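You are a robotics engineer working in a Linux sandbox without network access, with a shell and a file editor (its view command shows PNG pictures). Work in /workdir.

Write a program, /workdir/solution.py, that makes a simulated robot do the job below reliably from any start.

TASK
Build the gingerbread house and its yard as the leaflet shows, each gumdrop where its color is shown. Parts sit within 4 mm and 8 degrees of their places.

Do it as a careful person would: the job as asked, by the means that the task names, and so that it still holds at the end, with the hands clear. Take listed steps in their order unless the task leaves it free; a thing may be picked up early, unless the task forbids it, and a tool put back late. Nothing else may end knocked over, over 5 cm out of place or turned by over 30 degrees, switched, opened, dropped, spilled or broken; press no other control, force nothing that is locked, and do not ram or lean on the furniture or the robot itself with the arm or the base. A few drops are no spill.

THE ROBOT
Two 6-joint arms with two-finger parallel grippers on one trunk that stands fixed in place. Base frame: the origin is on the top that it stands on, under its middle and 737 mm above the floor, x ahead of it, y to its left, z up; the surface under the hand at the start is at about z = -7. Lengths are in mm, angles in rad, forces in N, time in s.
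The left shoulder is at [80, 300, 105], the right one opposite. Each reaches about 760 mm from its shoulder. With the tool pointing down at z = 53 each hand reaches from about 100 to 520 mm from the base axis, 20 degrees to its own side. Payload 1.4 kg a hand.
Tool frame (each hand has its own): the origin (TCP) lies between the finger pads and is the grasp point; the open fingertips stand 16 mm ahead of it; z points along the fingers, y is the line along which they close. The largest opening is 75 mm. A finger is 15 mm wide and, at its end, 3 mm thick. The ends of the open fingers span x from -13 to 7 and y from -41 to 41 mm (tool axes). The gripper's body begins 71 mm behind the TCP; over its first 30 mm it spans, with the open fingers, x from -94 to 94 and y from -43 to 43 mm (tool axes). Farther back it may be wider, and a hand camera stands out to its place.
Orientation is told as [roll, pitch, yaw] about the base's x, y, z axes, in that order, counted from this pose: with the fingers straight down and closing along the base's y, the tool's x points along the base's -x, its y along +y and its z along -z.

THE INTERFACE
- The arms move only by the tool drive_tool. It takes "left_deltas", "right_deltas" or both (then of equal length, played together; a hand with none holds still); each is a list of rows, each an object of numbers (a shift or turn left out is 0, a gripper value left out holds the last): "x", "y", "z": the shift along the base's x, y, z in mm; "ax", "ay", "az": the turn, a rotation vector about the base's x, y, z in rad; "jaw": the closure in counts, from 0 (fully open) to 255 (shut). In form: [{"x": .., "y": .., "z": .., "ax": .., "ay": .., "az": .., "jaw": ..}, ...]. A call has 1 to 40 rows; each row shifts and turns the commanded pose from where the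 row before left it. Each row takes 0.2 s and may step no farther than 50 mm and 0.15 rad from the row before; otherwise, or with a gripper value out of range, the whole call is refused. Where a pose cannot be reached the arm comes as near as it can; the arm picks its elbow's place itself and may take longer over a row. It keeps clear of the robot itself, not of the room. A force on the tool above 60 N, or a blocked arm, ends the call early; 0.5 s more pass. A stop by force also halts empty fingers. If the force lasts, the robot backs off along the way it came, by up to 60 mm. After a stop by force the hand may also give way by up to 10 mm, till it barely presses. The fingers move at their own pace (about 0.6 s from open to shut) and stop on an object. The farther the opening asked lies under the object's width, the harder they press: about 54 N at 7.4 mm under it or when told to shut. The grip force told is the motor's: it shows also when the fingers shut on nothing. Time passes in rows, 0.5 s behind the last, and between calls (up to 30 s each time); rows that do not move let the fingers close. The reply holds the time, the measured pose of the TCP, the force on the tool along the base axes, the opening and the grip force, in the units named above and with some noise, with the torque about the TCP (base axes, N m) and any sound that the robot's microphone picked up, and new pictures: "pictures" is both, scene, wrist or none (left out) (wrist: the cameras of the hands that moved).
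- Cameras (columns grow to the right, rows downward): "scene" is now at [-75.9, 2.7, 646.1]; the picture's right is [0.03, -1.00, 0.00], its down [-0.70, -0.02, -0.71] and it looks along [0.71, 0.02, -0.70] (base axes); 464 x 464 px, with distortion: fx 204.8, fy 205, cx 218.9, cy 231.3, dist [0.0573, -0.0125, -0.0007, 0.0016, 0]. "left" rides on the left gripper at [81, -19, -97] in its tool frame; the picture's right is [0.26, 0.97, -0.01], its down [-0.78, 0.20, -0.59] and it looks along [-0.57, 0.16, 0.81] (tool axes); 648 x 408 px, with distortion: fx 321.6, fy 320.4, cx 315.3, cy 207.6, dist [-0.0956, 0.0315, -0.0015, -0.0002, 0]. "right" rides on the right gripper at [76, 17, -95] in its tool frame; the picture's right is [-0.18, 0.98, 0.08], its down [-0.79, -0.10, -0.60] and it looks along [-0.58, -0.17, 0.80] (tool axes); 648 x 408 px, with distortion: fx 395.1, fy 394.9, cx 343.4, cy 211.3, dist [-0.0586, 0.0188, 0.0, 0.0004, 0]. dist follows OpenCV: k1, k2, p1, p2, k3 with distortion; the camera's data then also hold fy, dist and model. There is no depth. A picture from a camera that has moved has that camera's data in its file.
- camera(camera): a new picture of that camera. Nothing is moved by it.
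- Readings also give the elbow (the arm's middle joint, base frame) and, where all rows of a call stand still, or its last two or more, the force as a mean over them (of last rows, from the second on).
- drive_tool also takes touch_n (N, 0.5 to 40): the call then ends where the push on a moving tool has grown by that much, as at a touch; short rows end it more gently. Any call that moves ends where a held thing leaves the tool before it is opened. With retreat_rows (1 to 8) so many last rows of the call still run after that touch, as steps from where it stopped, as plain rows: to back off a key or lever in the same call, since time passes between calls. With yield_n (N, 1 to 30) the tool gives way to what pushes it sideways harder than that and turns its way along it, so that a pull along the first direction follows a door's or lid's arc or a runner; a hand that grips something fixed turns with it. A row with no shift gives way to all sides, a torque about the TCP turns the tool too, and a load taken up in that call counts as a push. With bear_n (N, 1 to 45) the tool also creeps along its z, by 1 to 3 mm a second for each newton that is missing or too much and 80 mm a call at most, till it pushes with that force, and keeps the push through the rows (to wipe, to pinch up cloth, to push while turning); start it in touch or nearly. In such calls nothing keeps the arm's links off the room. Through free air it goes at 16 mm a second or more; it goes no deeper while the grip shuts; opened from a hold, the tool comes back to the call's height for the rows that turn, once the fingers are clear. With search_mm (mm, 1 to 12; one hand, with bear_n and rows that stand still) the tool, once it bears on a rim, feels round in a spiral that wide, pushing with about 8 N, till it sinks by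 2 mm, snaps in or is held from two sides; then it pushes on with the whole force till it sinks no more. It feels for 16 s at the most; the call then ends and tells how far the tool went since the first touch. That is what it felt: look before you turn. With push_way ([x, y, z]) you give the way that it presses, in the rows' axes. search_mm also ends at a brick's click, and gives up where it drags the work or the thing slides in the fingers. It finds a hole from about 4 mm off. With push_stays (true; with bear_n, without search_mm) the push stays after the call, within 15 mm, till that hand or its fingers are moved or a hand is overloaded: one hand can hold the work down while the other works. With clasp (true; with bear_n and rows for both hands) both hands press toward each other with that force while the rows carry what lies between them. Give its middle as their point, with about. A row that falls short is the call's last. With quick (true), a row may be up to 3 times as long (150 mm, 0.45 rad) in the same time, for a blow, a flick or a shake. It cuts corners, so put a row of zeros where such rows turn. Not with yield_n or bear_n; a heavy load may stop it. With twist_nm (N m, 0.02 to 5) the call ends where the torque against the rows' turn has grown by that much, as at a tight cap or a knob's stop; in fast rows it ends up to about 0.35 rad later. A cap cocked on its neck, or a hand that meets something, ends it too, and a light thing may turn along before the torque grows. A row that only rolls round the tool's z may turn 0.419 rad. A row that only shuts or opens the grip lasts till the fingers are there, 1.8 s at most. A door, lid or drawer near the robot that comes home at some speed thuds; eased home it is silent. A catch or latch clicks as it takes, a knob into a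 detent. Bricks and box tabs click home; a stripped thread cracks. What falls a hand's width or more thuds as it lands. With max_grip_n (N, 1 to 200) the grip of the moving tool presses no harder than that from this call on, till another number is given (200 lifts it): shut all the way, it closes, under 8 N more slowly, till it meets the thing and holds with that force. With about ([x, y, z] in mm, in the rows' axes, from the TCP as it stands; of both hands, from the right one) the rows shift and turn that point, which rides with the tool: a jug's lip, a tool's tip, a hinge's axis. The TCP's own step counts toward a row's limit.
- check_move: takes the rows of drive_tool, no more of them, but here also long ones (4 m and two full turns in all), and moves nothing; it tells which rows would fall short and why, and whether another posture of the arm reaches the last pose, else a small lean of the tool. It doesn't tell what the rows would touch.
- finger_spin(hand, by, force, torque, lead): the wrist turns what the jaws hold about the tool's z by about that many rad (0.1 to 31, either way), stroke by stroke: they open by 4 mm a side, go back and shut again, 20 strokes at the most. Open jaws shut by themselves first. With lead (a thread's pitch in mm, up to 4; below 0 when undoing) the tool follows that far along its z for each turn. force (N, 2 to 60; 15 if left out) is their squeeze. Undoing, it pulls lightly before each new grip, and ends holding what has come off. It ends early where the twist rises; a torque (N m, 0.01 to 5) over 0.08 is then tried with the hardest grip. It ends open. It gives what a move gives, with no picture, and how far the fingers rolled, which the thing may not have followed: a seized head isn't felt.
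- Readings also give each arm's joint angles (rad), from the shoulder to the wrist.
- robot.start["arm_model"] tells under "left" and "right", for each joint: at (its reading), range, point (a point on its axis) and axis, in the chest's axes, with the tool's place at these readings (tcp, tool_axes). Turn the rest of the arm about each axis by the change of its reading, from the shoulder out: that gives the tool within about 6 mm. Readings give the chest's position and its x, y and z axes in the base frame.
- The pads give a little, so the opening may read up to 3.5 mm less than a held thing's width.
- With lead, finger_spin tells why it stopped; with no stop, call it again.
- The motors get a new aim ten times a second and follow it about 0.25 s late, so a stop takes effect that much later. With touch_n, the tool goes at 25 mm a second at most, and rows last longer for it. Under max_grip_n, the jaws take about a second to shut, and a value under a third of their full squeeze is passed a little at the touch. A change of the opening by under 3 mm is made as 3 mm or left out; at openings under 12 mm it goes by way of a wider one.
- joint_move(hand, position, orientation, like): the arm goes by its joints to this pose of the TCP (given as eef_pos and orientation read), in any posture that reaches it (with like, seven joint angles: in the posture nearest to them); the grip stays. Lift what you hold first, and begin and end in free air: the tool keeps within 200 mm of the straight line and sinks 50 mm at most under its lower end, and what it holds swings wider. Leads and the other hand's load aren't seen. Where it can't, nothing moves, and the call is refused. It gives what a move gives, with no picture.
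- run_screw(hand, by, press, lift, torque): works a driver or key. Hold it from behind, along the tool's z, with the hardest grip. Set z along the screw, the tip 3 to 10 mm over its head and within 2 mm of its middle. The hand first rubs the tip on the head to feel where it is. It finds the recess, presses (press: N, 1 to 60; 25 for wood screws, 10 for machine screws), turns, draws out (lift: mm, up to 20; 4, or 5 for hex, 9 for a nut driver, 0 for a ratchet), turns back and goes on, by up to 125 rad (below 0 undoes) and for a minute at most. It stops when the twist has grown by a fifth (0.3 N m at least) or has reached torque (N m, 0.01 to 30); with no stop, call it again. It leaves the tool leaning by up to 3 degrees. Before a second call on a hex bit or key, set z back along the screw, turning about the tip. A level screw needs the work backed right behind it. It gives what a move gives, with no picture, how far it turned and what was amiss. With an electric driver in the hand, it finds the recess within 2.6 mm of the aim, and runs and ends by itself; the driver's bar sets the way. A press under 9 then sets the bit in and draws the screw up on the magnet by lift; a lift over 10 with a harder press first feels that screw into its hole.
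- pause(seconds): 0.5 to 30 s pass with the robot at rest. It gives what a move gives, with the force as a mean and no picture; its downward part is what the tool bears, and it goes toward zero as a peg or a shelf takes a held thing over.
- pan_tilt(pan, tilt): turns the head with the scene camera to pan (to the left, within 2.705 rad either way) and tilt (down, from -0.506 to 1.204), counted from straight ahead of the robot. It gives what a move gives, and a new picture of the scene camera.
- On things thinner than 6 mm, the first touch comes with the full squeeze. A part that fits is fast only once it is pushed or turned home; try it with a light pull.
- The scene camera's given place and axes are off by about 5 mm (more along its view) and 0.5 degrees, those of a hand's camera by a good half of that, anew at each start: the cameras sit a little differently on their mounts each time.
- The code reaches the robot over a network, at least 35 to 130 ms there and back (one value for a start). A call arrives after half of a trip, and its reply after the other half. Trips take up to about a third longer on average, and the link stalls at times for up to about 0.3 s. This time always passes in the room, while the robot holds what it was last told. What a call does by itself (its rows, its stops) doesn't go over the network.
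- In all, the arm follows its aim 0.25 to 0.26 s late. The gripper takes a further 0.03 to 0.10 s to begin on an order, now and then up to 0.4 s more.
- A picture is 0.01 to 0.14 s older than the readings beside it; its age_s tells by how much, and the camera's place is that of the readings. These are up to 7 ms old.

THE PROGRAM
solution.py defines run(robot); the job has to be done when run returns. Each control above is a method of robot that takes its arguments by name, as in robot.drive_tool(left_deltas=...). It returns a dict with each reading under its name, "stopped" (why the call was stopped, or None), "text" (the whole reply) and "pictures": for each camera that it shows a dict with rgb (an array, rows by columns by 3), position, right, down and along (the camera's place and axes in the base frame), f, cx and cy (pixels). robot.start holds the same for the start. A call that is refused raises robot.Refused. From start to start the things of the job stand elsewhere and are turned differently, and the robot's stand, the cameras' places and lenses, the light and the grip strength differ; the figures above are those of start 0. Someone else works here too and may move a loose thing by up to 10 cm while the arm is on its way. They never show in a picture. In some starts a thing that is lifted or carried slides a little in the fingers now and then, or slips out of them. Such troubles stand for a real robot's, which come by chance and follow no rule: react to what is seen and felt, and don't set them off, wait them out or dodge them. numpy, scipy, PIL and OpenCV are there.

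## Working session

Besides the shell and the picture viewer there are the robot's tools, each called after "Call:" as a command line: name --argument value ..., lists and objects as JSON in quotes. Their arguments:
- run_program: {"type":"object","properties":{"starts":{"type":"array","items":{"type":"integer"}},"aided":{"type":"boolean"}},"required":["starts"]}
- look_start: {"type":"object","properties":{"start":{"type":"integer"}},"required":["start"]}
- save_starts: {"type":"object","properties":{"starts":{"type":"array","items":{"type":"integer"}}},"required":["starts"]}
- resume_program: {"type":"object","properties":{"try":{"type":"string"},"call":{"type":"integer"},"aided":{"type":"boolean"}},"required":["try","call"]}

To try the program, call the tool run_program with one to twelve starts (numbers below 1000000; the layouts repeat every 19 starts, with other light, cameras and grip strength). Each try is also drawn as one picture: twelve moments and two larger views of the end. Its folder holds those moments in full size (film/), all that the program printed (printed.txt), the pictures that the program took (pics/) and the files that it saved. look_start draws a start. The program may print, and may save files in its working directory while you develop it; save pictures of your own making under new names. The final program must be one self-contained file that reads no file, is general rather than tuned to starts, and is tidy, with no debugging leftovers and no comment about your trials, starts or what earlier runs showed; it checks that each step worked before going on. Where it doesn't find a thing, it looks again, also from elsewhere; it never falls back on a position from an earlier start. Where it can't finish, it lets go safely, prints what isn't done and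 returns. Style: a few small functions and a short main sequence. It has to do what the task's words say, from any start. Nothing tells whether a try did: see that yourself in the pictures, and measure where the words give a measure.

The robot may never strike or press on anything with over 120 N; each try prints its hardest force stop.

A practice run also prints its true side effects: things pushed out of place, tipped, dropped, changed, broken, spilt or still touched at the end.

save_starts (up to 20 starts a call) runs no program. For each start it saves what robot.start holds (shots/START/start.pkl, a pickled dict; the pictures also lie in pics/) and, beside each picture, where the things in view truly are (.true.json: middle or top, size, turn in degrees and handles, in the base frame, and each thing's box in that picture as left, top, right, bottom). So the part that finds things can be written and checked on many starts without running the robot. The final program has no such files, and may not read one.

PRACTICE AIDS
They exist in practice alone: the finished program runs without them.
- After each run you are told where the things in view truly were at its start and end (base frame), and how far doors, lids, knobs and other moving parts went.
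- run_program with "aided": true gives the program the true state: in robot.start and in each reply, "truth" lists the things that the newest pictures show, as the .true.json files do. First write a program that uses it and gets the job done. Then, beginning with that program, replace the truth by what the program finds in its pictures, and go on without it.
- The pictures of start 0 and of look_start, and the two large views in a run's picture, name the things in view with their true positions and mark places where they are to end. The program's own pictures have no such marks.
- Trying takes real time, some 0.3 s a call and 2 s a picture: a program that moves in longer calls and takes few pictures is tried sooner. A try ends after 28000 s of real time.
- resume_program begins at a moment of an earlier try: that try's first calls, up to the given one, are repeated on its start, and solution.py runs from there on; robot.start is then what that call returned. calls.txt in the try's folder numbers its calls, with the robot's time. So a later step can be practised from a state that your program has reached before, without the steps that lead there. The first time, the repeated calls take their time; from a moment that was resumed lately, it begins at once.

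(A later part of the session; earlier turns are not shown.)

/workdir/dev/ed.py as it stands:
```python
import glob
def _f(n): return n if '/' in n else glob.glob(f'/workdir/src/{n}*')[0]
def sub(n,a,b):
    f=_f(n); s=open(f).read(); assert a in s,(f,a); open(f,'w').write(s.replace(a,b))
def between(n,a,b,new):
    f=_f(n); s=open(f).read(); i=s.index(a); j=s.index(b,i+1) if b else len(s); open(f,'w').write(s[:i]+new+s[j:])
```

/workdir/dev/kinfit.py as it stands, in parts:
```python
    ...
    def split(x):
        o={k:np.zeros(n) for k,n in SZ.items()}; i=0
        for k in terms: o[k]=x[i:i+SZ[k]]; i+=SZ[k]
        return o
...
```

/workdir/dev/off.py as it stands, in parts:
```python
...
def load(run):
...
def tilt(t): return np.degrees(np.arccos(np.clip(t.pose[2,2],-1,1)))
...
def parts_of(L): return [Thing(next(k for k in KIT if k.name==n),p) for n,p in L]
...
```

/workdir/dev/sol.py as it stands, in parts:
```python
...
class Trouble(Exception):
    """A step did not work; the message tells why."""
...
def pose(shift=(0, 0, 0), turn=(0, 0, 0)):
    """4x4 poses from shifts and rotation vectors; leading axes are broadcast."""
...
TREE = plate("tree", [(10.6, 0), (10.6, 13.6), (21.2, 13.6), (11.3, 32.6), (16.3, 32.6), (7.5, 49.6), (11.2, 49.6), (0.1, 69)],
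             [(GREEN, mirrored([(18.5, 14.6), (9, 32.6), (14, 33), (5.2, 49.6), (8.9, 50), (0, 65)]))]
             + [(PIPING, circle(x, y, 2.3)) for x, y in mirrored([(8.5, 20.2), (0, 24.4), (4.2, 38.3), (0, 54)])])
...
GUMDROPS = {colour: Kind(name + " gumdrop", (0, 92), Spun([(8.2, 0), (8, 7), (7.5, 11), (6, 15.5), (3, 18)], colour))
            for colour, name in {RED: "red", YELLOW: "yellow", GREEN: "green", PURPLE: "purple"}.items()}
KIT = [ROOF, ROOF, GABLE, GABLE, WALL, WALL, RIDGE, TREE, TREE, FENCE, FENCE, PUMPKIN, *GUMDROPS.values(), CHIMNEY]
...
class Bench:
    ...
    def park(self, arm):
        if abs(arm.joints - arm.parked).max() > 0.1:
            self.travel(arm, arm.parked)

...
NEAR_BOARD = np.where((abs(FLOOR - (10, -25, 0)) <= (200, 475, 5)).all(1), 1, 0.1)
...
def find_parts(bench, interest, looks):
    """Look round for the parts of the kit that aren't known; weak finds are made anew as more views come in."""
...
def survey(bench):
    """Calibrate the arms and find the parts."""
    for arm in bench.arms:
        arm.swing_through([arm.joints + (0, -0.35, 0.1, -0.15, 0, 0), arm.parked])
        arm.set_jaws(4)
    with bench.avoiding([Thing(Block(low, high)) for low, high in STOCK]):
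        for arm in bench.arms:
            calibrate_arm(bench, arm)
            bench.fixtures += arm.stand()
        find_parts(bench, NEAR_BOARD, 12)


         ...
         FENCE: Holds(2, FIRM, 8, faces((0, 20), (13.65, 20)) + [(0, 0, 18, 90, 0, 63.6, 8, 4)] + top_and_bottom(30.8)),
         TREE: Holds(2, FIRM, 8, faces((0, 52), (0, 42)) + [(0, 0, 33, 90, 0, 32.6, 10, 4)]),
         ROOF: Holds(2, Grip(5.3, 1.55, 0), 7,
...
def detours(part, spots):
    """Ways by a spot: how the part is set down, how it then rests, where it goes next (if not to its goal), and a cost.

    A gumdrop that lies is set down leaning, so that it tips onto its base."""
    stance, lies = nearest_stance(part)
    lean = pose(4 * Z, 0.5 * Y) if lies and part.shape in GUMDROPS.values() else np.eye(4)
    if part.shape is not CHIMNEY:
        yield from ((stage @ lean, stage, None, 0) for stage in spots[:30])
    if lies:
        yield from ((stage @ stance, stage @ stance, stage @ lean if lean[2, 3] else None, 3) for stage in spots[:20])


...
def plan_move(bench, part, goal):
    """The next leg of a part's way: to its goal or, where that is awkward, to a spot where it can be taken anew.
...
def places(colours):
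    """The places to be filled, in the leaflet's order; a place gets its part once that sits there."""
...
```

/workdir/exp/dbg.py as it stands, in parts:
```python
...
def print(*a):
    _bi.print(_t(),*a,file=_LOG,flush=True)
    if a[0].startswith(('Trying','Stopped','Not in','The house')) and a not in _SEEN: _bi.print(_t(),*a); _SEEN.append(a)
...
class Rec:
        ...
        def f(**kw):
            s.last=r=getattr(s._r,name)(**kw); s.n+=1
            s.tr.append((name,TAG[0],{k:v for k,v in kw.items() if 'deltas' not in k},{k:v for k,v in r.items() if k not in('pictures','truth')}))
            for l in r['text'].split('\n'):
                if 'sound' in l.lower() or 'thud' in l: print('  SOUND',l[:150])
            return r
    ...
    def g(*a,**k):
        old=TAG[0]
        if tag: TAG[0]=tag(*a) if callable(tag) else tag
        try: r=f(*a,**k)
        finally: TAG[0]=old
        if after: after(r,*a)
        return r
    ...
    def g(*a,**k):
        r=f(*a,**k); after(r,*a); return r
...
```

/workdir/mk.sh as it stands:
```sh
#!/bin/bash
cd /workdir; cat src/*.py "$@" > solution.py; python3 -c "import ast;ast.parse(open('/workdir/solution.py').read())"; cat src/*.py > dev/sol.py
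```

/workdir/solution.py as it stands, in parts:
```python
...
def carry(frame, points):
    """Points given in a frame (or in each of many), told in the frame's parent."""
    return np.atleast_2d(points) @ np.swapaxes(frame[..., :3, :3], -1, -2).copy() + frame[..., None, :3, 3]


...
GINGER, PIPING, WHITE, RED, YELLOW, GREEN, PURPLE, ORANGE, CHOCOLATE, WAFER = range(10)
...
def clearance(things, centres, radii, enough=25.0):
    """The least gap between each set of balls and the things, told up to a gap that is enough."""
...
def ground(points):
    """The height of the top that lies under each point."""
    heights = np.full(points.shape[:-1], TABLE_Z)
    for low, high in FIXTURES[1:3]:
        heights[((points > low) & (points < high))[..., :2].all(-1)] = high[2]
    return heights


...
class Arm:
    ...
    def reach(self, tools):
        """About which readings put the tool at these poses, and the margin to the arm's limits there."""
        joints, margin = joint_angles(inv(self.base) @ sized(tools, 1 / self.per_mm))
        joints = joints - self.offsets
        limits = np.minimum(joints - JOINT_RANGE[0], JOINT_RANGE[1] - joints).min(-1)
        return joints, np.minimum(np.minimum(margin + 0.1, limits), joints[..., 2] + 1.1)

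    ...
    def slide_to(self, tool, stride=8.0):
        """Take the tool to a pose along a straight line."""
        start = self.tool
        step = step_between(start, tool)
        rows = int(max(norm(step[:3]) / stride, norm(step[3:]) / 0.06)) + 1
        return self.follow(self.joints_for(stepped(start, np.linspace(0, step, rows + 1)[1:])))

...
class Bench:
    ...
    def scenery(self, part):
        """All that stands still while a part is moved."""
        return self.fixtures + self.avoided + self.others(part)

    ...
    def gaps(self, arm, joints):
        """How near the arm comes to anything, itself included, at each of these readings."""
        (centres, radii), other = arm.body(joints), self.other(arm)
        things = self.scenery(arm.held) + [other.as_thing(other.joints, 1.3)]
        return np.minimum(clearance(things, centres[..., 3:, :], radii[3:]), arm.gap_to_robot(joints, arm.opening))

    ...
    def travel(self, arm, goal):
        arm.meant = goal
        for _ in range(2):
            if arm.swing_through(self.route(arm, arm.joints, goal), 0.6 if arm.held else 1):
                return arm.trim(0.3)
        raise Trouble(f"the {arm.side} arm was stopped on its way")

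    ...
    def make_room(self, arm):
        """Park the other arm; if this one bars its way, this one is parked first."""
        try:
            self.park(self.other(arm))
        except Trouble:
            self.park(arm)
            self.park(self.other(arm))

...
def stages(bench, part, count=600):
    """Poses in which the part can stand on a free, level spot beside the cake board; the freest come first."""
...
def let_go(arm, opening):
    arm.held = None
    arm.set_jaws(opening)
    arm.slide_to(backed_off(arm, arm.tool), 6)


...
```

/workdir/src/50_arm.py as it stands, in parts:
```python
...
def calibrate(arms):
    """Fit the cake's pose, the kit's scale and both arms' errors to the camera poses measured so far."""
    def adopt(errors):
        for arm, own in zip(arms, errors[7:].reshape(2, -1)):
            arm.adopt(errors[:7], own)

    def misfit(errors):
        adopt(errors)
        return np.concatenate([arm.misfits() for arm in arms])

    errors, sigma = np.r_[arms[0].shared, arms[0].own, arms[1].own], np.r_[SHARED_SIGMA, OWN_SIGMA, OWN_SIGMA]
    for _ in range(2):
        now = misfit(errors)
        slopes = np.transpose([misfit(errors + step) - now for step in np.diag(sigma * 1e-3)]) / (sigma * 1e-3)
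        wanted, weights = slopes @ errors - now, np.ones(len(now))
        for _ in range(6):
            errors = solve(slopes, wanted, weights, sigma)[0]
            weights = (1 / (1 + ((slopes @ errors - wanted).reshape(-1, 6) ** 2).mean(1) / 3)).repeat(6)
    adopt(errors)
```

```bash
cd /workdir && PYTHONPATH=dev python3 - <<'E'
from ed import *
sub('65','''        find_parts(bench, NEAR_BOARD, 12)
''','''        for _ in range(2):
            find_parts(bench, NEAR_BOARD, 12)
            if len(bench.parts) >= len(KIT) - 2:
                return
        for arm in bench.arms:
            bench.park(arm)
    raise Trouble("the cameras can't make out the kit's parts")
''')
sub('70','[(0, 0, 33, 90, 0, 32.6, 10, 4)]','[(0, 0, 32, 90, 0, 32.6, 15, 4), (0, 0, 49, 90, 0, 22.4, 15, 4)]')
sub('70','''    A gumdrop that lies is set down leaning, so that it tips onto its base."""''','''    A gumdrop that lies is set down leaning, so that it tips onto its base. A tree is stood up before it goes to its goal."""''')
sub('70','''    if lies:
        yield from ((stage @ stance, stage @ stance, stage @ lean if lean[2, 3] else None, 3) for stage in spots[:20])''','''    if lies:
        stood_up = part.shape in (TREE, *GUMDROPS.values())
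        yield from ((stage @ stance, stage @ stance, stage @ lean if stood_up else None, 3) for stage in spots[:20])''')
E
./mk.sh; cat > tmp/t82.py <<'E'
import sys; sys.path[:0]=['dev','tmp']
from off import *
B,S,V=load('061_start331')
for a in B.arms: a.joints=a.parked
goals=[p.goal for p in places(GUMDROPS) if p.kind is TREE]
for c in map(int,sys.argv[1:]):
    s=[s for s in S if s['call']>c][0]; B.parts=parts_of(s['parts'])
    p=[t for t in B.parts if t.shape is TREE and tilt(t)>50][0]; g=min(goals,key=lambda g:g[1,3])
    for k in range(4):
        t0=time.time()
        try: l=plan_move(B,p,g)
        except Trouble as e: print(c,e); break
        tl=lambda f:np.degrees(np.arccos(-f[2,2]))
        print(c,p.middle,l.arm.side,'cost %.1f'%l.cost,'hold',l.hold[:3,3],'w',l.width,l.opening,'tilts %.0f %.0f'%(tl(p.pose@l.hold),tl(l.end@l.hold)),'end tilt %.0f'%(180-tl(l.end)),'%.0fs'%(time.time()-t0),flush=True)
        p.pose=l.end
        if norm(l.end[:3,3]-g[:3,3])<1 or 2<tilt(p)<88 or tilt(p)>92: break
E
(OMP_NUM_THREADS=1 timeout 280 python3 tmp/t82.py 839 937 1213 > tmp/o1 & OMP_NUM_THREADS=1 timeout 280 python3 tmp/t82.py 1155 1318 1389 > tmp/o2; wait); cat tmp/o1 tmp/o2; tail -22 exp/dbg.py | cut -c1-200
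```

```text
839 [-46.44 321.31  -4.19] left cost 7.2 hold [-13.36   0.    55.64] w 22.4 31.4 tilts 40 50 end tilt 0 11s
839 [ 37.05 172.6   26.5 ] left cost 0.2 hold [-0.   -3.82 46.4 ] w 6.0 17.0 tilts 10 10 end tilt 0 2s
839 [147.65  89.56  26.5 ] right cost 0.9 hold [-0.    6.23 58.79] w 6.0 17.0 tilts 30 30 end tilt 0 1s
937 [-24.79 289.33  -3.58] left cost 6.7 hold [-11.95   0.    55.76] w 22.4 37.4 tilts 40 50 end tilt 0 5s
937 [ 157.75 -128.53   26.5 ] right cost 0.3 hold [-0.   -4.53 45.67] w 6.0 17.0 tilts 20 20 end tilt 0 1s
1213 [165.28 -31.54  -4.53] left cost 7.1 hold [-13.36   0.    55.64] w 22.4 31.4 tilts 40 50 end tilt 0 5s
1213 [ 157.55 -152.16   26.5 ] right cost 0.3 hold [-0.   -4.53 45.67] w 6.0 17.0 tilts 20 20 end tilt 0 1s
1155 [157.7   79.67  -4.35] left cost 7.1 hold [-16.06   0.    50.19] w 22.4 31.4 tilts 30 60 end tilt 0 5s
1155 [ -74.47 -158.61   26.5 ] right cost 0.2 hold [-0.   -4.53 45.67] w 6.0 17.0 tilts 20 20 end tilt 0 0s
1318 [-184.26  -76.94  -16.54] right cost 6.6 hold [-13.36   0.    25.36] w 32.6 41.6 tilts 40 30 end tilt 100 10s
1389 no hand can take the tree to its place
_run=run
def run(robot):
    global ROBOT
    ROBOT=Rec(robot)
    try: globals().get('main',_run)(ROBOT)
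    except Exception: print('CRASH',_tb.format_exc()); _bi.print('CRASH')
    finally:
        print('END pictures',len(SHOTS),'cpu',round(_time.process_time()),'time',ROBOT.tr[-1][3].get('time'))
        _pk.dump((SHOTS,robot.start,[(a.shared,a.own,a.sightings) for a in BENCH.arms],[(a.cast,a.backdrop) for a in BENCH.arms],[(p.shape.name,p.pose) for p in BENCH.parts],ROBOT.tr),open('shots.pkl'
        last={}
        for s in SHOTS:
            for t in s['truth'] or []:
                last[(t['name'],)+tuple(np.round(np.array(t['centre'][:2])/12))]=(s['call'],t)
        L=[f"{t['name'].split()[-1][:5]}:{t['tilt']}" for c,t in last.values() if c>=min(s['call'] for s in SHOTS[-4:])-30 and 'board' not in t['name']]
        if L: _bi.print('TRUE TILTS',*L)
_leans=leans
def leans(b,p,*a):
    n=len(SHOTS); old=TAG[0]; TAG[0]='lean '+p.shape.name
    try: r=_leans(b,p,*a)
    finally: TAG[0]=old
    if len(SHOTS)>n: print('Trying: LEANS' if r else '  upright',p.shape.name,len(SHOTS)-n,str({t['tilt'] for s in SHOTS[n:] for t in s['truth'] or [] if p.shape.name in t['name']}))
    return r
```

```bash
cd /workdir && cat > exp/flat.py <<'E'


_put=put; _SPOILT=[]
def put(bench,arm,end,lift,*a):
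    part=arm.held
    n=sum(p.shape is TREE and ground(p.middle)==0 and p is not part for p in bench.parts)
    if n not in _SPOILT:
        _SPOILT.append(n); bench.make_room(arm)
        flat=TREE.stances[1]
        for stage in stages(bench,part,3000):
            pts=carry(stage@flat,TREE.skin[:200,:3])
            if clearance(bench.scenery(part)[2:],pts,0,40)<12 or np.ptp(ground(pts))>0: continue
            up=(stage@flat)[:3,2]; foot=(stage@flat)[:3,3]
            lean=pose(foot,0.3*np.cross(Z,up))@pose(-stage[:3,3])@stage
            tools=pose(np.outer((0,30),Z))@lean@inv(arm.grip); joints,m=arm.reach(tools)
            if m.min()>.1 and bench.gaps(arm,joints[1:]).min()>10:
                bench.travel(arm,joints[1]); arm.slide_to(tools[0],4); let_go(arm,30); part.pose=stage@flat
                raise Trouble('laid flat %d'%n)
    return _put(bench,arm,end,lift,*a)
_places=places
def places(o): return [p for p in _places(o) if p.kind is TREE]
def read_leaflet(b): return (RED,GREEN,YELLOW,PURPLE)
E
./mk.sh exp/dbg.py exp/flat.py && cd /tmp && PYTHONPATH=/workdir python3 -c "
from solution import *
import builtins; builtins.print(TREE.stances[1],len(places(GUMDROPS)))"
```

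```text
Traceback (most recent call last):
  File "<string>", line 2, in <module>
    from solution import *
  File "/workdir/solution.py", line 13, in <module>
    import cv2
ModuleNotFoundError: No module named 'cv2'
```

Call:
run_program --starts '[318,331,340,341,343,344]' --aided true

```text
start 318: the program ran to its end; ended at 754 s after 205 calls; force stops 0; side effects: none; picture: runs/062_start318/film.png
truly, at the start (base frame, mm): gingerbread gable middle [385.0, 214.0, 58.0], turned 83.0 degrees; gingerbread wall middle [280.0, 217.0, 36.0], turned 85.0 degrees; gingerbread fence middle [390.0, 345.0, 20.0], turned 66.0 degrees; gingerbread tree middle [299.0, 342.0, 39.0], turned -103.0 degrees; gingerbread roof middle [217.0, -257.0, 22.0], turned 96.0 degrees; gingerbread gable middle [468.0, 196.0, 58.0], turned 84.0 degrees; gingerbread wall middle [317.0, 204.0, 36.0], turned 88.0 degrees; gingerbread fence middle [502.0, 318.0, 20.0], turned 98.0 degrees; gingerbread tree middle [330.0, 337.0, 39.0], turned 97.0 degrees; gingerbread roof middle [307.0, -238.0, 22.0], turned 102.0 degrees; chocolate ridge middle [395.0, -258.0, 17.0], turned -96.0 degrees; green gumdrop middle [442.0, -123.0, 13.0], turned -112.0 degrees; yellow gumdrop middle [425.0, -417.0, 13.0], turned 21.0 degrees; purple gumdrop middle [372.0, -466.0, 2.0], turned 24.0 degrees; marzipan pumpkin middle [436.0, -158.0, 17.0], turned 11.0 degrees; pastry work board middle [340.0, -24.0, 5.0], turned -96.0 degrees
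truly, at the end (base frame, mm): gingerbread gable middle [385.0, 214.0, 58.0], turned 83.0 degrees; gingerbread wall middle [280.0, 217.0, 36.0], turned 85.0 degrees; gingerbread fence middle [390.0, 345.0, 20.0], turned 66.0 degrees; gingerbread tree middle [299.0, 342.0, 39.0], turned -103.0 degrees; gingerbread roof middle [217.0, -257.0, 22.0], turned 96.0 degrees; gingerbread gable middle [468.0, 196.0, 58.0], turned 84.0 degrees; gingerbread wall middle [317.0, 204.0, 36.0], turned 88.0 degrees; gingerbread fence middle [502.0, 318.0, 20.0], turned 98.0 degrees; gingerbread tree middle [330.0, 337.0, 39.0], turned 97.0 degrees; gingerbread roof middle [307.0, -238.0, 22.0], turned 102.0 degrees; chocolate ridge middle [395.0, -258.0, 17.0], turned -96.0 degrees; wafer chimney middle [185.0, -395.0, 25.0], turned 53.0 degrees; red gumdrop middle [271.0, -438.0, 13.0], turned -134.0 degrees; green gumdrop middle [442.0, -123.0, 13.0], turned -112.0 degrees; yellow gumdrop middle [425.0, -417.0, 13.0], turned 21.0 degrees; purple gumdrop middle [372.0, -466.0, 2.0], turned 24.0 degrees
[205] Stopped: the cameras can't make out the kit's parts.
[205] Not in place: tree, tree.
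TRUE TILTS gable:0 wall:0 fence:0 tree:0 roof:0 gable:0 wall:0 fence:0 tree:0 roof:0 ridge:0 chimn:0 gumdr:0 gumdr:0 gumdr:0 gumdr:0 pumpk:0 leafl:0

start 331: the program ran to its end; ended at 1704 s after 608 calls; force stops 0; side effects: none; picture: runs/062_start331/film.png
truly, at the start (base frame, mm): gingerbread gable middle [356.0, 233.0, 61.0], turned 91.0 degrees; gingerbread wall middle [220.0, 232.0, 39.0], turned 91.0 degrees; gingerbread fence middle [341.0, 352.0, 23.0], turned 94.0 degrees; gingerbread roof middle [241.0, -235.0, 25.0], turned 103.0 degrees; gingerbread gable middle [424.0, 234.0, 61.0], turned 91.0 degrees; gingerbread wall middle [288.0, 233.0, 39.0], turned -90.0 degrees; gingerbread fence middle [437.0, 360.0, 23.0], turned 89.0 degrees; gingerbread tree middle [268.0, 390.0, 42.0], turned 86.0 degrees; gingerbread roof middle [325.0, -217.0, 25.0], turned 88.0 degrees; chocolate ridge middle [395.0, -211.0, 20.0], turned 101.0 degrees; red gumdrop middle [414.0, -374.0, 16.0], turned -27.0 degrees; green gumdrop middle [466.0, -234.0, 16.0], turned -44.0 degrees; yellow gumdrop middle [478.0, -385.0, 16.0], turned 123.0 degrees; purple gumdrop middle [318.0, -410.0, 16.0], turned -164.0 degrees; pastry work board middle [320.0, 0.0, 8.0], turned -89.0 degrees; gingerbread house leaflet middle [593.0, 27.0, 127.0], turned -89.0 degrees
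truly, at the end (base frame, mm): gingerbread gable middle [356.0, 233.0, 61.0], turned 91.0 degrees; gingerbread wall middle [220.0, 232.0, 39.0], turned 91.0 degrees; gingerbread fence middle [341.0, 352.0, 23.0], turned 94.0 degrees; gingerbread tree middle [198.0, 375.0, 42.0], turned 81.0 degrees; gingerbread roof middle [241.0, -235.0, 25.0], turned 103.0 degrees; gingerbread gable middle [424.0, 234.0, 61.0], turned 91.0 degrees; gingerbread wall middle [288.0, 233.0, 39.0], turned -90.0 degrees; gingerbread fence middle [437.0, 360.0, 23.0], turned 89.0 degrees; gingerbread tree middle [482.0, 101.0, 10.0], turned -12.0 degrees; gingerbread roof middle [325.0, -217.0, 25.0], turned 88.0 degrees; chocolate ridge middle [395.0, -211.0, 20.0], turned 101.0 degrees; wafer chimney middle [250.0, -441.0, 16.0], turned -74.0 degrees; red gumdrop middle [414.0, -374.0, 16.0], turned -27.0 degrees; green gumdrop middle [466.0, -234.0, 16.0], turned -44.0 degrees; yellow gumdrop middle [478.0, -385.0, 16.0], turned 123.0 degrees; purple gumdrop middle [318.0, -410.0, 16.0], turned -164.0 degrees
[134] Trying again: laid flat 0.
[180] Trying again: the fingers missed the tree.
[461] Trying again: no hand can take the tree to its place.
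[607] Stopped: the tree doesn't get to its place.
[608] Not in place: tree, tree.
TRUE TILTS gable:0 wall:0 fence:0 roof:0 gable:0 wall:0 fence:0 roof:0 ridge:0 chimn:0 gumdr:0 gumdr:0 gumdr:0 gumdr:0 pumpk:8 tree:0 leafl:0 tree:88

start 340: the program ran to its end; ended at 2203 s after 821 calls; force stops 0; side effects: none; picture: runs/062_start340/film.png
truly, at the start (base frame, mm): gingerbread gable middle [390.0, 181.0, 55.0], turned -90.0 degrees; gingerbread wall middle [274.0, 180.0, 34.0], turned -87.0 degrees; gingerbread fence middle [392.0, 323.0, 18.0], turned -91.0 degrees; gingerbread tree middle [276.0, 311.0, 37.0], turned 94.0 degrees; gingerbread roof middle [236.0, -267.0, 21.0], turned 90.0 degrees; gingerbread gable middle [455.0, 180.0, 55.0], turned -90.0 degrees; gingerbread wall middle [325.0, 182.0, 34.0], turned 89.0 degrees; gingerbread fence middle [476.0, 307.0, 18.0], turned 93.0 degrees; gingerbread tree middle [327.0, 313.0, 37.0], turned 89.0 degrees; gingerbread roof middle [330.0, -258.0, 21.0], turned -87.0 degrees; chocolate ridge middle [424.0, -247.0, 16.0], turned 96.0 degrees; red gumdrop middle [464.0, -402.0, 12.0], turned -99.0 degrees; green gumdrop middle [380.0, -329.0, 12.0], turned 63.0 degrees; yellow gumdrop middle [457.0, -452.0, 12.0], turned -92.0 degrees; purple gumdrop middle [485.0, -252.0, 12.0], turned 65.0 degrees; marzipan pumpkin middle [403.0, -374.0, 16.0], turned -23.0 degrees
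truly, at the end (base frame, mm): gingerbread gable middle [389.0, 181.0, 55.0], turned -90.0 degrees; gingerbread wall middle [274.0, 180.0, 34.0], turned -87.0 degrees; gingerbread fence middle [392.0, 323.0, 18.0], turned -91.0 degrees; gingerbread tree middle [275.0, 311.0, 37.0], turned 94.0 degrees; gingerbread roof middle [236.0, -267.0, 21.0], turned 90.0 degrees; gingerbread gable middle [454.0, 180.0, 55.0], turned -90.0 degrees; gingerbread wall middle [324.0, 182.0, 34.0], turned 89.0 degrees; gingerbread fence middle [476.0, 308.0, 18.0], turned 93.0 degrees; gingerbread tree middle [517.0, 5.0, 3.0], turned -92.0 degrees; gingerbread roof middle [330.0, -258.0, 21.0], turned -87.0 degrees; chocolate ridge middle [424.0, -247.0, 16.0], turned 96.0 degrees; wafer chimney middle [169.0, -361.0, 12.0], turned -48.0 degrees; red gumdrop middle [464.0, -402.0, 12.0], turned -99.0 degrees; green gumdrop middle [380.0, -329.0, 12.0], turned 63.0 degrees; yellow gumdrop middle [457.0, -452.0, 12.0], turned -92.0 degrees; purple gumdrop middle [485.0, -252.0, 12.0], turned 65.0 degrees
[123] Trying again: laid flat 0.
[167] Trying again: the fingers missed the tree.
[820] Stopped: the tree doesn't get to its place.
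[821] Not in place: tree, tree.
TRUE TILTS gable:0 wall:0 fence:0 tree:0 roof:0 gable:0 wall:0 fence:0 roof:0 ridge:0 chimn:0 gumdr:0 gumdr:0 gumdr:0 gumdr:0 pumpk:0 tree:77

start 341: the program ran to its end; ended at 1822 s after 605 calls; force stops 0; side effects: none; picture: runs/062_start341/film.png
truly, at the start (base frame, mm): gingerbread gable middle [399.0, 197.0, 55.0], turned 94.0 degrees; gingerbread wall middle [265.0, 187.0, 34.0], turned 94.0 degrees; gingerbread fence middle [371.0, 337.0, 17.0], turned 87.0 degrees; gingerbread tree middle [277.0, 325.0, 36.0], turned 87.0 degrees; gingerbread roof middle [299.0, -279.0, 20.0], turned 111.0 degrees; gingerbread gable middle [447.0, 200.0, 55.0], turned 91.0 degrees; gingerbread wall middle [346.0, 196.0, 34.0], turned 90.0 degrees; gingerbread fence middle [479.0, 331.0, 17.0], turned -99.0 degrees; gingerbread tree middle [323.0, 326.0, 36.0], turned 90.0 degrees; gingerbread roof middle [397.0, -267.0, 20.0], turned 88.0 degrees; chocolate ridge middle [468.0, -254.0, 15.0], turned 94.0 degrees; red gumdrop middle [512.0, -321.0, 11.0], turned 155.0 degrees; green gumdrop middle [500.0, -247.0, 11.0], turned 57.0 degrees; yellow gumdrop middle [263.0, -376.0, 11.0], turned -10.0 degrees; purple gumdrop middle [243.0, -278.0, 11.0], turned -92.0 degrees; iced cake board middle [343.0, -38.0, 10.0], turned -86.0 degrees
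truly, at the end (base frame, mm): gingerbread gable middle [399.0, 197.0, 55.0], turned 94.0 degrees; gingerbread wall middle [265.0, 187.0, 34.0], turned 94.0 degrees; gingerbread fence middle [371.0, 337.0, 17.0], turned 87.0 degrees; gingerbread tree middle [365.0, 63.0, 44.0], turned -86.0 degrees; gingerbread roof middle [299.0, -279.0, 20.0], turned 111.0 degrees; gingerbread gable middle [447.0, 200.0, 55.0], turned 91.0 degrees; gingerbread wall middle [346.0, 196.0, 34.0], turned 90.0 degrees; gingerbread fence middle [479.0, 331.0, 17.0], turned -99.0 degrees; gingerbread tree middle [81.0, -52.0, -7.0], turned -144.0 degrees; gingerbread roof middle [397.0, -267.0, 20.0], turned 88.0 degrees; chocolate ridge middle [468.0, -254.0, 15.0], turned 94.0 degrees; wafer chimney middle [522.0, -418.0, 23.0], turned -121.0 degrees; red gumdrop middle [512.0, -321.0, 11.0], turned 155.0 degrees; green gumdrop middle [500.0, -247.0, 11.0], turned 57.0 degrees; yellow gumdrop middle [263.0, -376.0, 11.0], turned -10.0 degrees; purple gumdrop middle [243.0, -278.0, 11.0], turned -92.0 degrees
[132] Trying again: laid flat 0.
[225] Trying again: the fingers missed the tree.
[338] Trying again: no hand can take the tree to its place.
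[604] Stopped: the tree doesn't get to its place.
[605] Not in place: tree.
TRUE TILTS gable:0 wall:0 fence:0 roof:0 gable:0 wall:0 fence:0 roof:0 ridge:0 gumdr:0 gumdr:0 gumdr:0 gumdr:0 pumpk:0 chimn:0 leafl:0 tree:0 tree:90

start 343: the program ran to its end; ended at 1888 s after 825 calls; force stops 0; side effects: none; picture: runs/062_start343/film.png
truly, at the start (base frame, mm): gingerbread gable middle [362.0, 262.0, 58.0], turned 89.0 degrees; gingerbread wall middle [203.0, 265.0, 36.0], turned 86.0 degrees; gingerbread fence middle [365.0, 402.0, 19.0], turned 87.0 degrees; gingerbread roof middle [222.0, -194.0, 21.0], turned 82.0 degrees; gingerbread gable middle [411.0, 241.0, 58.0], turned 84.0 degrees; gingerbread wall middle [293.0, 264.0, 36.0], turned 89.0 degrees; gingerbread fence middle [434.0, 382.0, 19.0], turned 89.0 degrees; gingerbread roof middle [301.0, -223.0, 21.0], turned 89.0 degrees; chocolate ridge middle [400.0, -203.0, 16.0], turned -129.0 degrees; wafer chimney middle [463.0, -243.0, 24.0], turned -76.0 degrees; green gumdrop middle [462.0, -337.0, 12.0], turned 150.0 degrees; yellow gumdrop middle [153.0, -206.0, 12.0], turned 3.0 degrees; purple gumdrop middle [276.0, -380.0, 12.0], turned -44.0 degrees; marzipan pumpkin middle [403.0, -407.0, 16.0], turned 63.0 degrees; pastry work board middle [318.0, 24.0, 3.0], turned -91.0 degrees; iced cake board middle [283.0, 25.0, 11.0], turned -91.0 degrees
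truly, at the end (base frame, mm): gingerbread gable middle [362.0, 262.0, 58.0], turned 89.0 degrees; gingerbread wall middle [203.0, 265.0, 36.0], turned 86.0 degrees; gingerbread fence middle [365.0, 402.0, 19.0], turned 87.0 degrees; gingerbread tree middle [362.0, -323.0, 6.0], turned -61.0 degrees; gingerbread roof middle [222.0, -194.0, 21.0], turned 82.0 degrees; gingerbread gable middle [411.0, 241.0, 58.0], turned 84.0 degrees; gingerbread wall middle [293.0, 264.0, 36.0], turned 89.0 degrees; gingerbread fence middle [434.0, 382.0, 19.0], turned 89.0 degrees; gingerbread tree middle [315.0, 128.0, 47.0], turned 89.0 degrees; gingerbread roof middle [301.0, -223.0, 21.0], turned 89.0 degrees; chocolate ridge middle [400.0, -203.0, 16.0], turned -129.0 degrees; wafer chimney middle [463.0, -243.0, 24.0], turned -76.0 degrees; red gumdrop middle [187.0, -361.0, 12.0], turned 45.0 degrees; green gumdrop middle [462.0, -337.0, 12.0], turned 150.0 degrees; yellow gumdrop middle [153.0, -206.0, 12.0], turned 3.0 degrees; purple gumdrop middle [276.0, -380.0, 12.0], turned -44.0 degrees
[106] Trying again: laid flat 0.
[196] Trying again: laid flat 1.
[240] Trying again: the fingers missed the tree.
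[811] Trying again: the tree slipped out of the fingers.
[824] Stopped: the tree doesn't get to its place.
[825] Not in place: tree.
TRUE TILTS gable:0 wall:0 fence:0 roof:0 gable:0 wall:0 fence:0 roof:0 ridge:0 chimn:0 gumdr:0 gumdr:0 gumdr:0 gumdr:0 pumpk:0 tree:0 leafl:0 tree:92 tree:91 tree:90

start 344: the program ran to its end; ended at 1565 s after 691 calls; force stops 0; side effects: none; picture: runs/062_start344/film.png
truly, at the start (base frame, mm): gingerbread gable middle [391.0, 214.0, 61.0], turned 94.0 degrees; gingerbread wall middle [276.0, 208.0, 39.0], turned 84.0 degrees; gingerbread fence middle [360.0, 370.0, 22.0], turned 87.0 degrees; gingerbread tree middle [222.0, 358.0, 41.0], turned 97.0 degrees; gingerbread roof middle [268.0, -263.0, 24.0], turned 76.0 degrees; gingerbread gable middle [444.0, 224.0, 61.0], turned 98.0 degrees; gingerbread wall middle [320.0, 227.0, 39.0], turned 93.0 degrees; gingerbread fence middle [438.0, 376.0, 22.0], turned 93.0 degrees; gingerbread tree middle [291.0, 350.0, 41.0], turned 75.0 degrees; gingerbread roof middle [367.0, -259.0, 24.0], turned 99.0 degrees; chocolate ridge middle [454.0, -236.0, 19.0], turned -87.0 degrees; wafer chimney middle [481.0, -382.0, 27.0], turned -117.0 degrees; red gumdrop middle [493.0, -420.0, 15.0], turned 36.0 degrees; purple gumdrop middle [504.0, -258.0, 15.0], turned 19.0 degrees; marzipan pumpkin middle [242.0, -338.0, 19.0], turned 169.0 degrees; iced cake board middle [328.0, -10.0, 14.0], turned -87.0 degrees
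truly, at the end (base frame, mm): gingerbread gable middle [391.0, 214.0, 61.0], turned 94.0 degrees; gingerbread wall middle [276.0, 208.0, 39.0], turned 84.0 degrees; gingerbread fence middle [360.0, 370.0, 22.0], turned 87.0 degrees; gingerbread tree middle [222.0, 358.0, 41.0], turned 97.0 degrees; gingerbread roof middle [268.0, -263.0, 24.0], turned 76.0 degrees; gingerbread gable middle [444.0, 224.0, 61.0], turned 98.0 degrees; gingerbread wall middle [320.0, 227.0, 39.0], turned 93.0 degrees; gingerbread fence middle [438.0, 376.0, 22.0], turned 93.0 degrees; gingerbread tree middle [143.0, -42.0, -3.0], turned 14.0 degrees; gingerbread roof middle [367.0, -259.0, 24.0], turned 99.0 degrees; chocolate ridge middle [454.0, -236.0, 19.0], turned -87.0 degrees; wafer chimney middle [481.0, -382.0, 27.0], turned -117.0 degrees; red gumdrop middle [493.0, -420.0, 15.0], turned 36.0 degrees; green gumdrop middle [238.0, -435.0, 15.0], turned 120.0 degrees; yellow gumdrop middle [225.0, -393.0, 15.0], turned 87.0 degrees; purple gumdrop middle [504.0, -258.0, 15.0], turned 19.0 degrees
[101] Trying again: laid flat 0.
[191] Trying again: the fingers missed the tree.
[690] Stopped: the tree doesn't get to its place.
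[691] Not in place: tree, tree.
TRUE TILTS gable:0 wall:0 fence:0 tree:0 roof:0 gable:0 wall:0 fence:0 roof:0 ridge:0 chimn:0 gumdr:0 gumdr:0 pumpk:0 tree:90 tree:90
```

```bash
cd /workdir && ./mk.sh; cat > tmp/t83.py <<'E'
import sys,re
for run in sys.argv[1:]:
    print('\n==',run,end='')
    for l in open(f'runs/{run}/log.txt'):
        n=l[1:l.index(']')] if l[0]=='[' else ''
        if m:=re.search(r'INSPECT tree \[(.*)\] moved (\S+) tilt (\d+)',l): last='z%s t%s'%(m[1].split()[2],m[3])
        elif m:=re.search(r'PLAN (\w+) cost (\S+) to \[(.*)\] hold \[(.*)\] tilts (.*)',l): print('\n',n,last,m[1][0],'c'+m[2],'toz',m[3].split()[2],'tl',m[5],end=' '); g=0
        elif m:=re.search(r'grip (\w+) w(\S+) (.*)',l):
            print('w'+m[2] if not g else 're',m[1][0],m[3].split()[-1] if not g else '',end=' '); g=1
        elif m:=re.search(r'held \d \((.*) \| (.*)\) q(\S+)',l): print('h'+m[2].split()[1],end=' ')
        elif m:=re.search(r'lower (.*)',l): print('low',m[1].split()[-1],end=' ')
        elif m:=re.search(r'judge 2 \((.*) \| (.*)\) q(\S+)',l): print('q'+m[3],end=' ')
        elif 'Trying' in l: print(l.split(':')[1][:22].strip(),end=' ')
E
python3 tmp/t83.py 062_start331 062_start340 062_start341 062_start343 062_start344 | cut -c1-150
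```

```text
== 062_start331
 114 z27.4 t0 l c0.2 toz 0. tl 10 10 w6.1 T 5.2/12.4 laid flat 0. 
 153 z-4.5 t90 r c8.3 toz -8. tl 40 50 w32.9 F 26.5/0.3 the fingers missed th 
 203 z-3.9 t90 l c6.9 toz -8. tl 40 50 w22.6 F 16.5/0.0 the fingers missed th 
 253 z-3. t90 r c7.8 toz 0. tl 40 50 w22.6 F 15.8/0.0 the fingers missed th 
 308 z-3.7 t90 l c8.7 toz 0. tl 30 60 w22.6 F 16.8/0.4 the fingers missed th 
 356 z-3.5 t90 r c7.3 toz 0. tl 40 50 w22.6 F 15.8/0.1 the fingers missed th 
 411 z-4.1 t88 r c10.5 toz 0. tl 38 50 w22.6 F 15.8/0.1 the fingers missed th no hand can take the no hand can take the no hand can take the no hand c
== 062_start340
 98 z28.2 t0 l c0.2 toz 0. tl 10 10 w5.8 T 5.0/12.8 laid flat 0. 
 142 z-2.9 t90 r c12.9 toz -8. tl 30 60 w21.6 F 16.2/0.6 the fingers missed th 
 189 z-3.9 t90 l c6.7 toz -10.1 tl 20 26 w31.5 F 25.0/0.2 the fingers missed th 
 243 z-3.3 t90 r c10.9 toz 0. tl 40 50 w21.6 F 15.4/0.3 the fingers missed th 
 298 z-4.2 t90 r c9.3 toz -16.1 tl 30 25 w21.6 F 15.8/0.1 the fingers missed th 
 347 z-5.8 t83 r c12.7 toz 0. tl 33 50 w21.6 F 15.4/0.2 the fingers missed th 
 397 z-6.7 t75 l c7.1 toz -20. tl 35 40 w21.6 F 16.2/1.7 the fingers missed th 
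 443 z-7.7 t75 l c9.6 toz -20. tl 35 40 w21.6 F 15.8/3.1 the fingers missed th 
 521 z-8.3 t75 l c11.9 toz -20. tl 35 40 w21.6 F 17.1/0.6 the fingers missed th 
 578 z-8.2 t75 r c14.5 toz 0. tl 35 40 w21.6 F 16.2/1.1 the fingers missed th 
 632 z-8.4 t75 l c14.1 toz -20. tl 35 40 w21.6 F 16.3/0.1 the fingers missed th 
 683 z-8.1 t75 r c16.6 toz 0. tl 35 40 w21.6 F 15.2/0.3 the fingers missed th 
 774 z-8.3 t76 l c15.5 toz -20. tl 36 40 w21.6 F 15.8/0.1 the fingers missed th 
== 062_start341
 112 z26.3 t0 l c0.2 toz 0. tl 10 10 w6.0 T 5.3/13.4 laid flat 0. 
 151 z-16.3 t90 r c6.9 toz -16.3 tl 0 2 w22.3 T 24.5/40.1 h-0.0 h-0.0 low -0.1,0.2,0.2/1 q0.52 
 195 z-16.6 t90 r c7.0 toz -20. tl 40 50 w22.3 F 16.3/0.0 the fingers missed th 
 245 z25.1 t0 l c0.4 toz 0. tl 20 20 w6.0 T 5.3/13.4 h0.0 h-0.0 low -0.3,-0.2,1.6/2 q0.58 
 289 z-16.1 t90 r c6.7 toz -14.7 tl 40 30 w22.3 F 16.0/0.0 the fingers missed th no hand can take the no hand can take the no hand can take the no han
== 062_start343
 85 z26.1 t0 l c0.2 toz 0. tl 10 10 w6.2 T 5.4/17.5 laid flat 0. 
 127 z4.3 t53 l c0.7 toz 0. tl 53 10 w6.2 T 5.0/49.1 h-0.0 h0.0 low -0.1,0.3,0.1/2 q0.60 
 175 z26.8 t0 l c0.3 toz 0. tl 20 20 w6.2 T 5.0/49.2 laid flat 1. 
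 215 z-4.8 t90 r c6.8 toz -13.7 tl 30 33 w23.2 F 16.6/0.0 the fingers missed th 
 262 z-4.5 t90 r c8.5 toz -8. tl 40 50 w33.8 F 29.1/2.1 the fingers missed th 
 308 z-4.8 t90 r c15.6 toz -8. tl 40 50 w23.2 F 18.8/0.6 the fingers missed th 
 368 z-4.5 t90 r c11.6 toz -8. tl 30 60 w23.2 F 16.8/0.1 the fingers missed th 
 419 z-4.4 t90 l c13.5 toz 0. tl 40 50 w23.2 F 17.7/2.4 the fingers missed th 
 467 z-4.5 t90 r c13.9 toz -8. tl 40 50 w23.2 F 18.3/0.0 the fingers missed th 
 511 z-5.2 t90 r c16.0 toz -8. tl 40 50 w23.2 F 17.8/1.6 the fingers missed th 
 567 z-4.7 t90 r c17.6 toz -8. tl 40 50 w23.2 F 17.8/0.1 the fingers missed th 
 611 z-4.5 t90 l c13.7 toz -16.6 tl 30 25 w23.2 F 16.7/0.1 the fingers missed th 
 660 z-5.1 t90 r c19.8 toz -8. tl 40 50 w23.2 F 16.8/0.1 the fingers missed th 
 706 z-5. t90 r c21.6 toz -8. tl 40 50 w23.2 F 17.5/0.1 the fingers missed th 
 772 z-5.3 t90 r c8.6 toz -4.9 tl 20 20 w33.8 T 35.8/31.5 h-1.3 h-0.4 low 1.1,0.1,4.8/-0 the tree slipped out 
== 062_start344
 81 z27. t0 l c0.2 toz 0. tl 10 10 w6.2 T 5.7/10.8 laid flat 0. 
 120 z-16.1 t90 l c6.8 toz -0.9 tl 20 7 w33.5 T 34.3/39.6 h-0.2 h0.0 low 0.0,0.7,0.0/0 q0.24 re F  
 175 z-16.1 t90 r c6.2 toz -16.9 tl 0 0 w23.0 F 27.0/58.4 the fingers missed th 
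 209 z-16.2 t90 l c7.5 toz -16.9 tl 40 40 w23.0 F 26.0/58.0 the fingers missed th 
 254 z-16. t90 l c8.1 toz -4.9 tl 10 10 w23.0 F 26.8/51.8 the fingers missed th 
 297 z-16.3 t90 r c7.7 toz -4.9 tl 20 20 w23.0 F 16.1/0.1 the fingers missed th 
 345 z-16.7 t90 l c12.0 toz -10.4 tl 30 30 w33.5 T 33.5/28.5 h-0.6 h-0.2 low -0.1,-1.2,0.4/1 q0.28 re F  
 403 z-16.4 t90 r c12.4 toz -15.9 tl 30 16 w23.0 F 16.6/0.0 the fingers missed th 
 462 z-16. t90 l c7.5 toz -16.9 tl 20 20 w23.0 T 24.7/45.5 h-0.2 h0.2 low 0.8,-0.4,0.6/1 q0.55 
 511 z-16.3 t89 r c8.0 toz -20. tl 39 50 w23.0 F 16.9/0.1 the fingers missed th 
 553 z-16.7 t90 r c7.0 toz -16.9 tl 20 11 w23.0 F 17.4/0.0 the fingers missed th 
 599 z-16.4 t90 r c7.7 toz -8. tl 40 50 w23.0 F 16.6/1.0 the fingers missed th 
 660 z-16.1 t90 l c8.5 toz -6.5 tl 10 19 w23.0 F 29.1/50.9 the fingers missed th 
```

```bash
cd /workdir && cat mk.sh && ls src && wc -l src/* solution.py && grep -n "32.6\|22.4\|stood_up" src/*.py
```

```text
#!/bin/bash
cd /workdir; cat src/*.py "$@" > solution.py; python3 -c "import ast;ast.parse(open('/workdir/solution.py').read())"; cat src/*.py > dev/sol.py
00_head.py
10_geom.py
15_shape.py
20_view.py
30_cake.py
35_kit.py
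40_fit.py
45_find.py
50_arm.py
60_bench.py
65_survey.py
70_plan.py
75_goals.py
80_handle.py
90_main.py
    28 src/00_head.py
   140 src/10_geom.py
   222 src/15_shape.py
   102 src/20_view.py
    86 src/30_cake.py
    68 src/35_kit.py
    93 src/40_fit.py
   154 src/45_find.py
   328 src/50_arm.py
   136 src/60_bench.py
   211 src/65_survey.py
   195 src/70_plan.py
    15 src/75_goals.py
   177 src/80_handle.py
   116 src/90_main.py
  2071 solution.py
  4142 total
src/35_kit.py:50:TREE = plate("tree", [(10.6, 0), (10.6, 13.6), (21.2, 13.6), (11.3, 32.6), (16.3, 32.6), (7.5, 49.6), (11.2, 49.6), (0.1, 69)],
src/35_kit.py:51:             [(GREEN, mirrored([(18.5, 14.6), (9, 32.6), (14, 33), (5.2, 49.6), (8.9, 50), (0, 65)]))]
src/70_plan.py:41:         TREE: Holds(2, FIRM, 8, faces((0, 52), (0, 42)) + [(0, 0, 32, 90, 0, 32.6, 15, 4), (0, 0, 49, 90, 0, 22.4, 15, 4)]),
src/70_plan.py:158:        stood_up = part.shape in (TREE, *GUMDROPS.values())
src/70_plan.py:159:        yield from ((stage @ stance, stage @ stance, stage @ lean if stood_up else None, 3) for stage in spots[:20])
src/75_goals.py:9:             + [(ROOF, at(HOUSE_X, side * 32.6, 76) @ turned(X, side * np.radians(-42))) for side in sides]
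```

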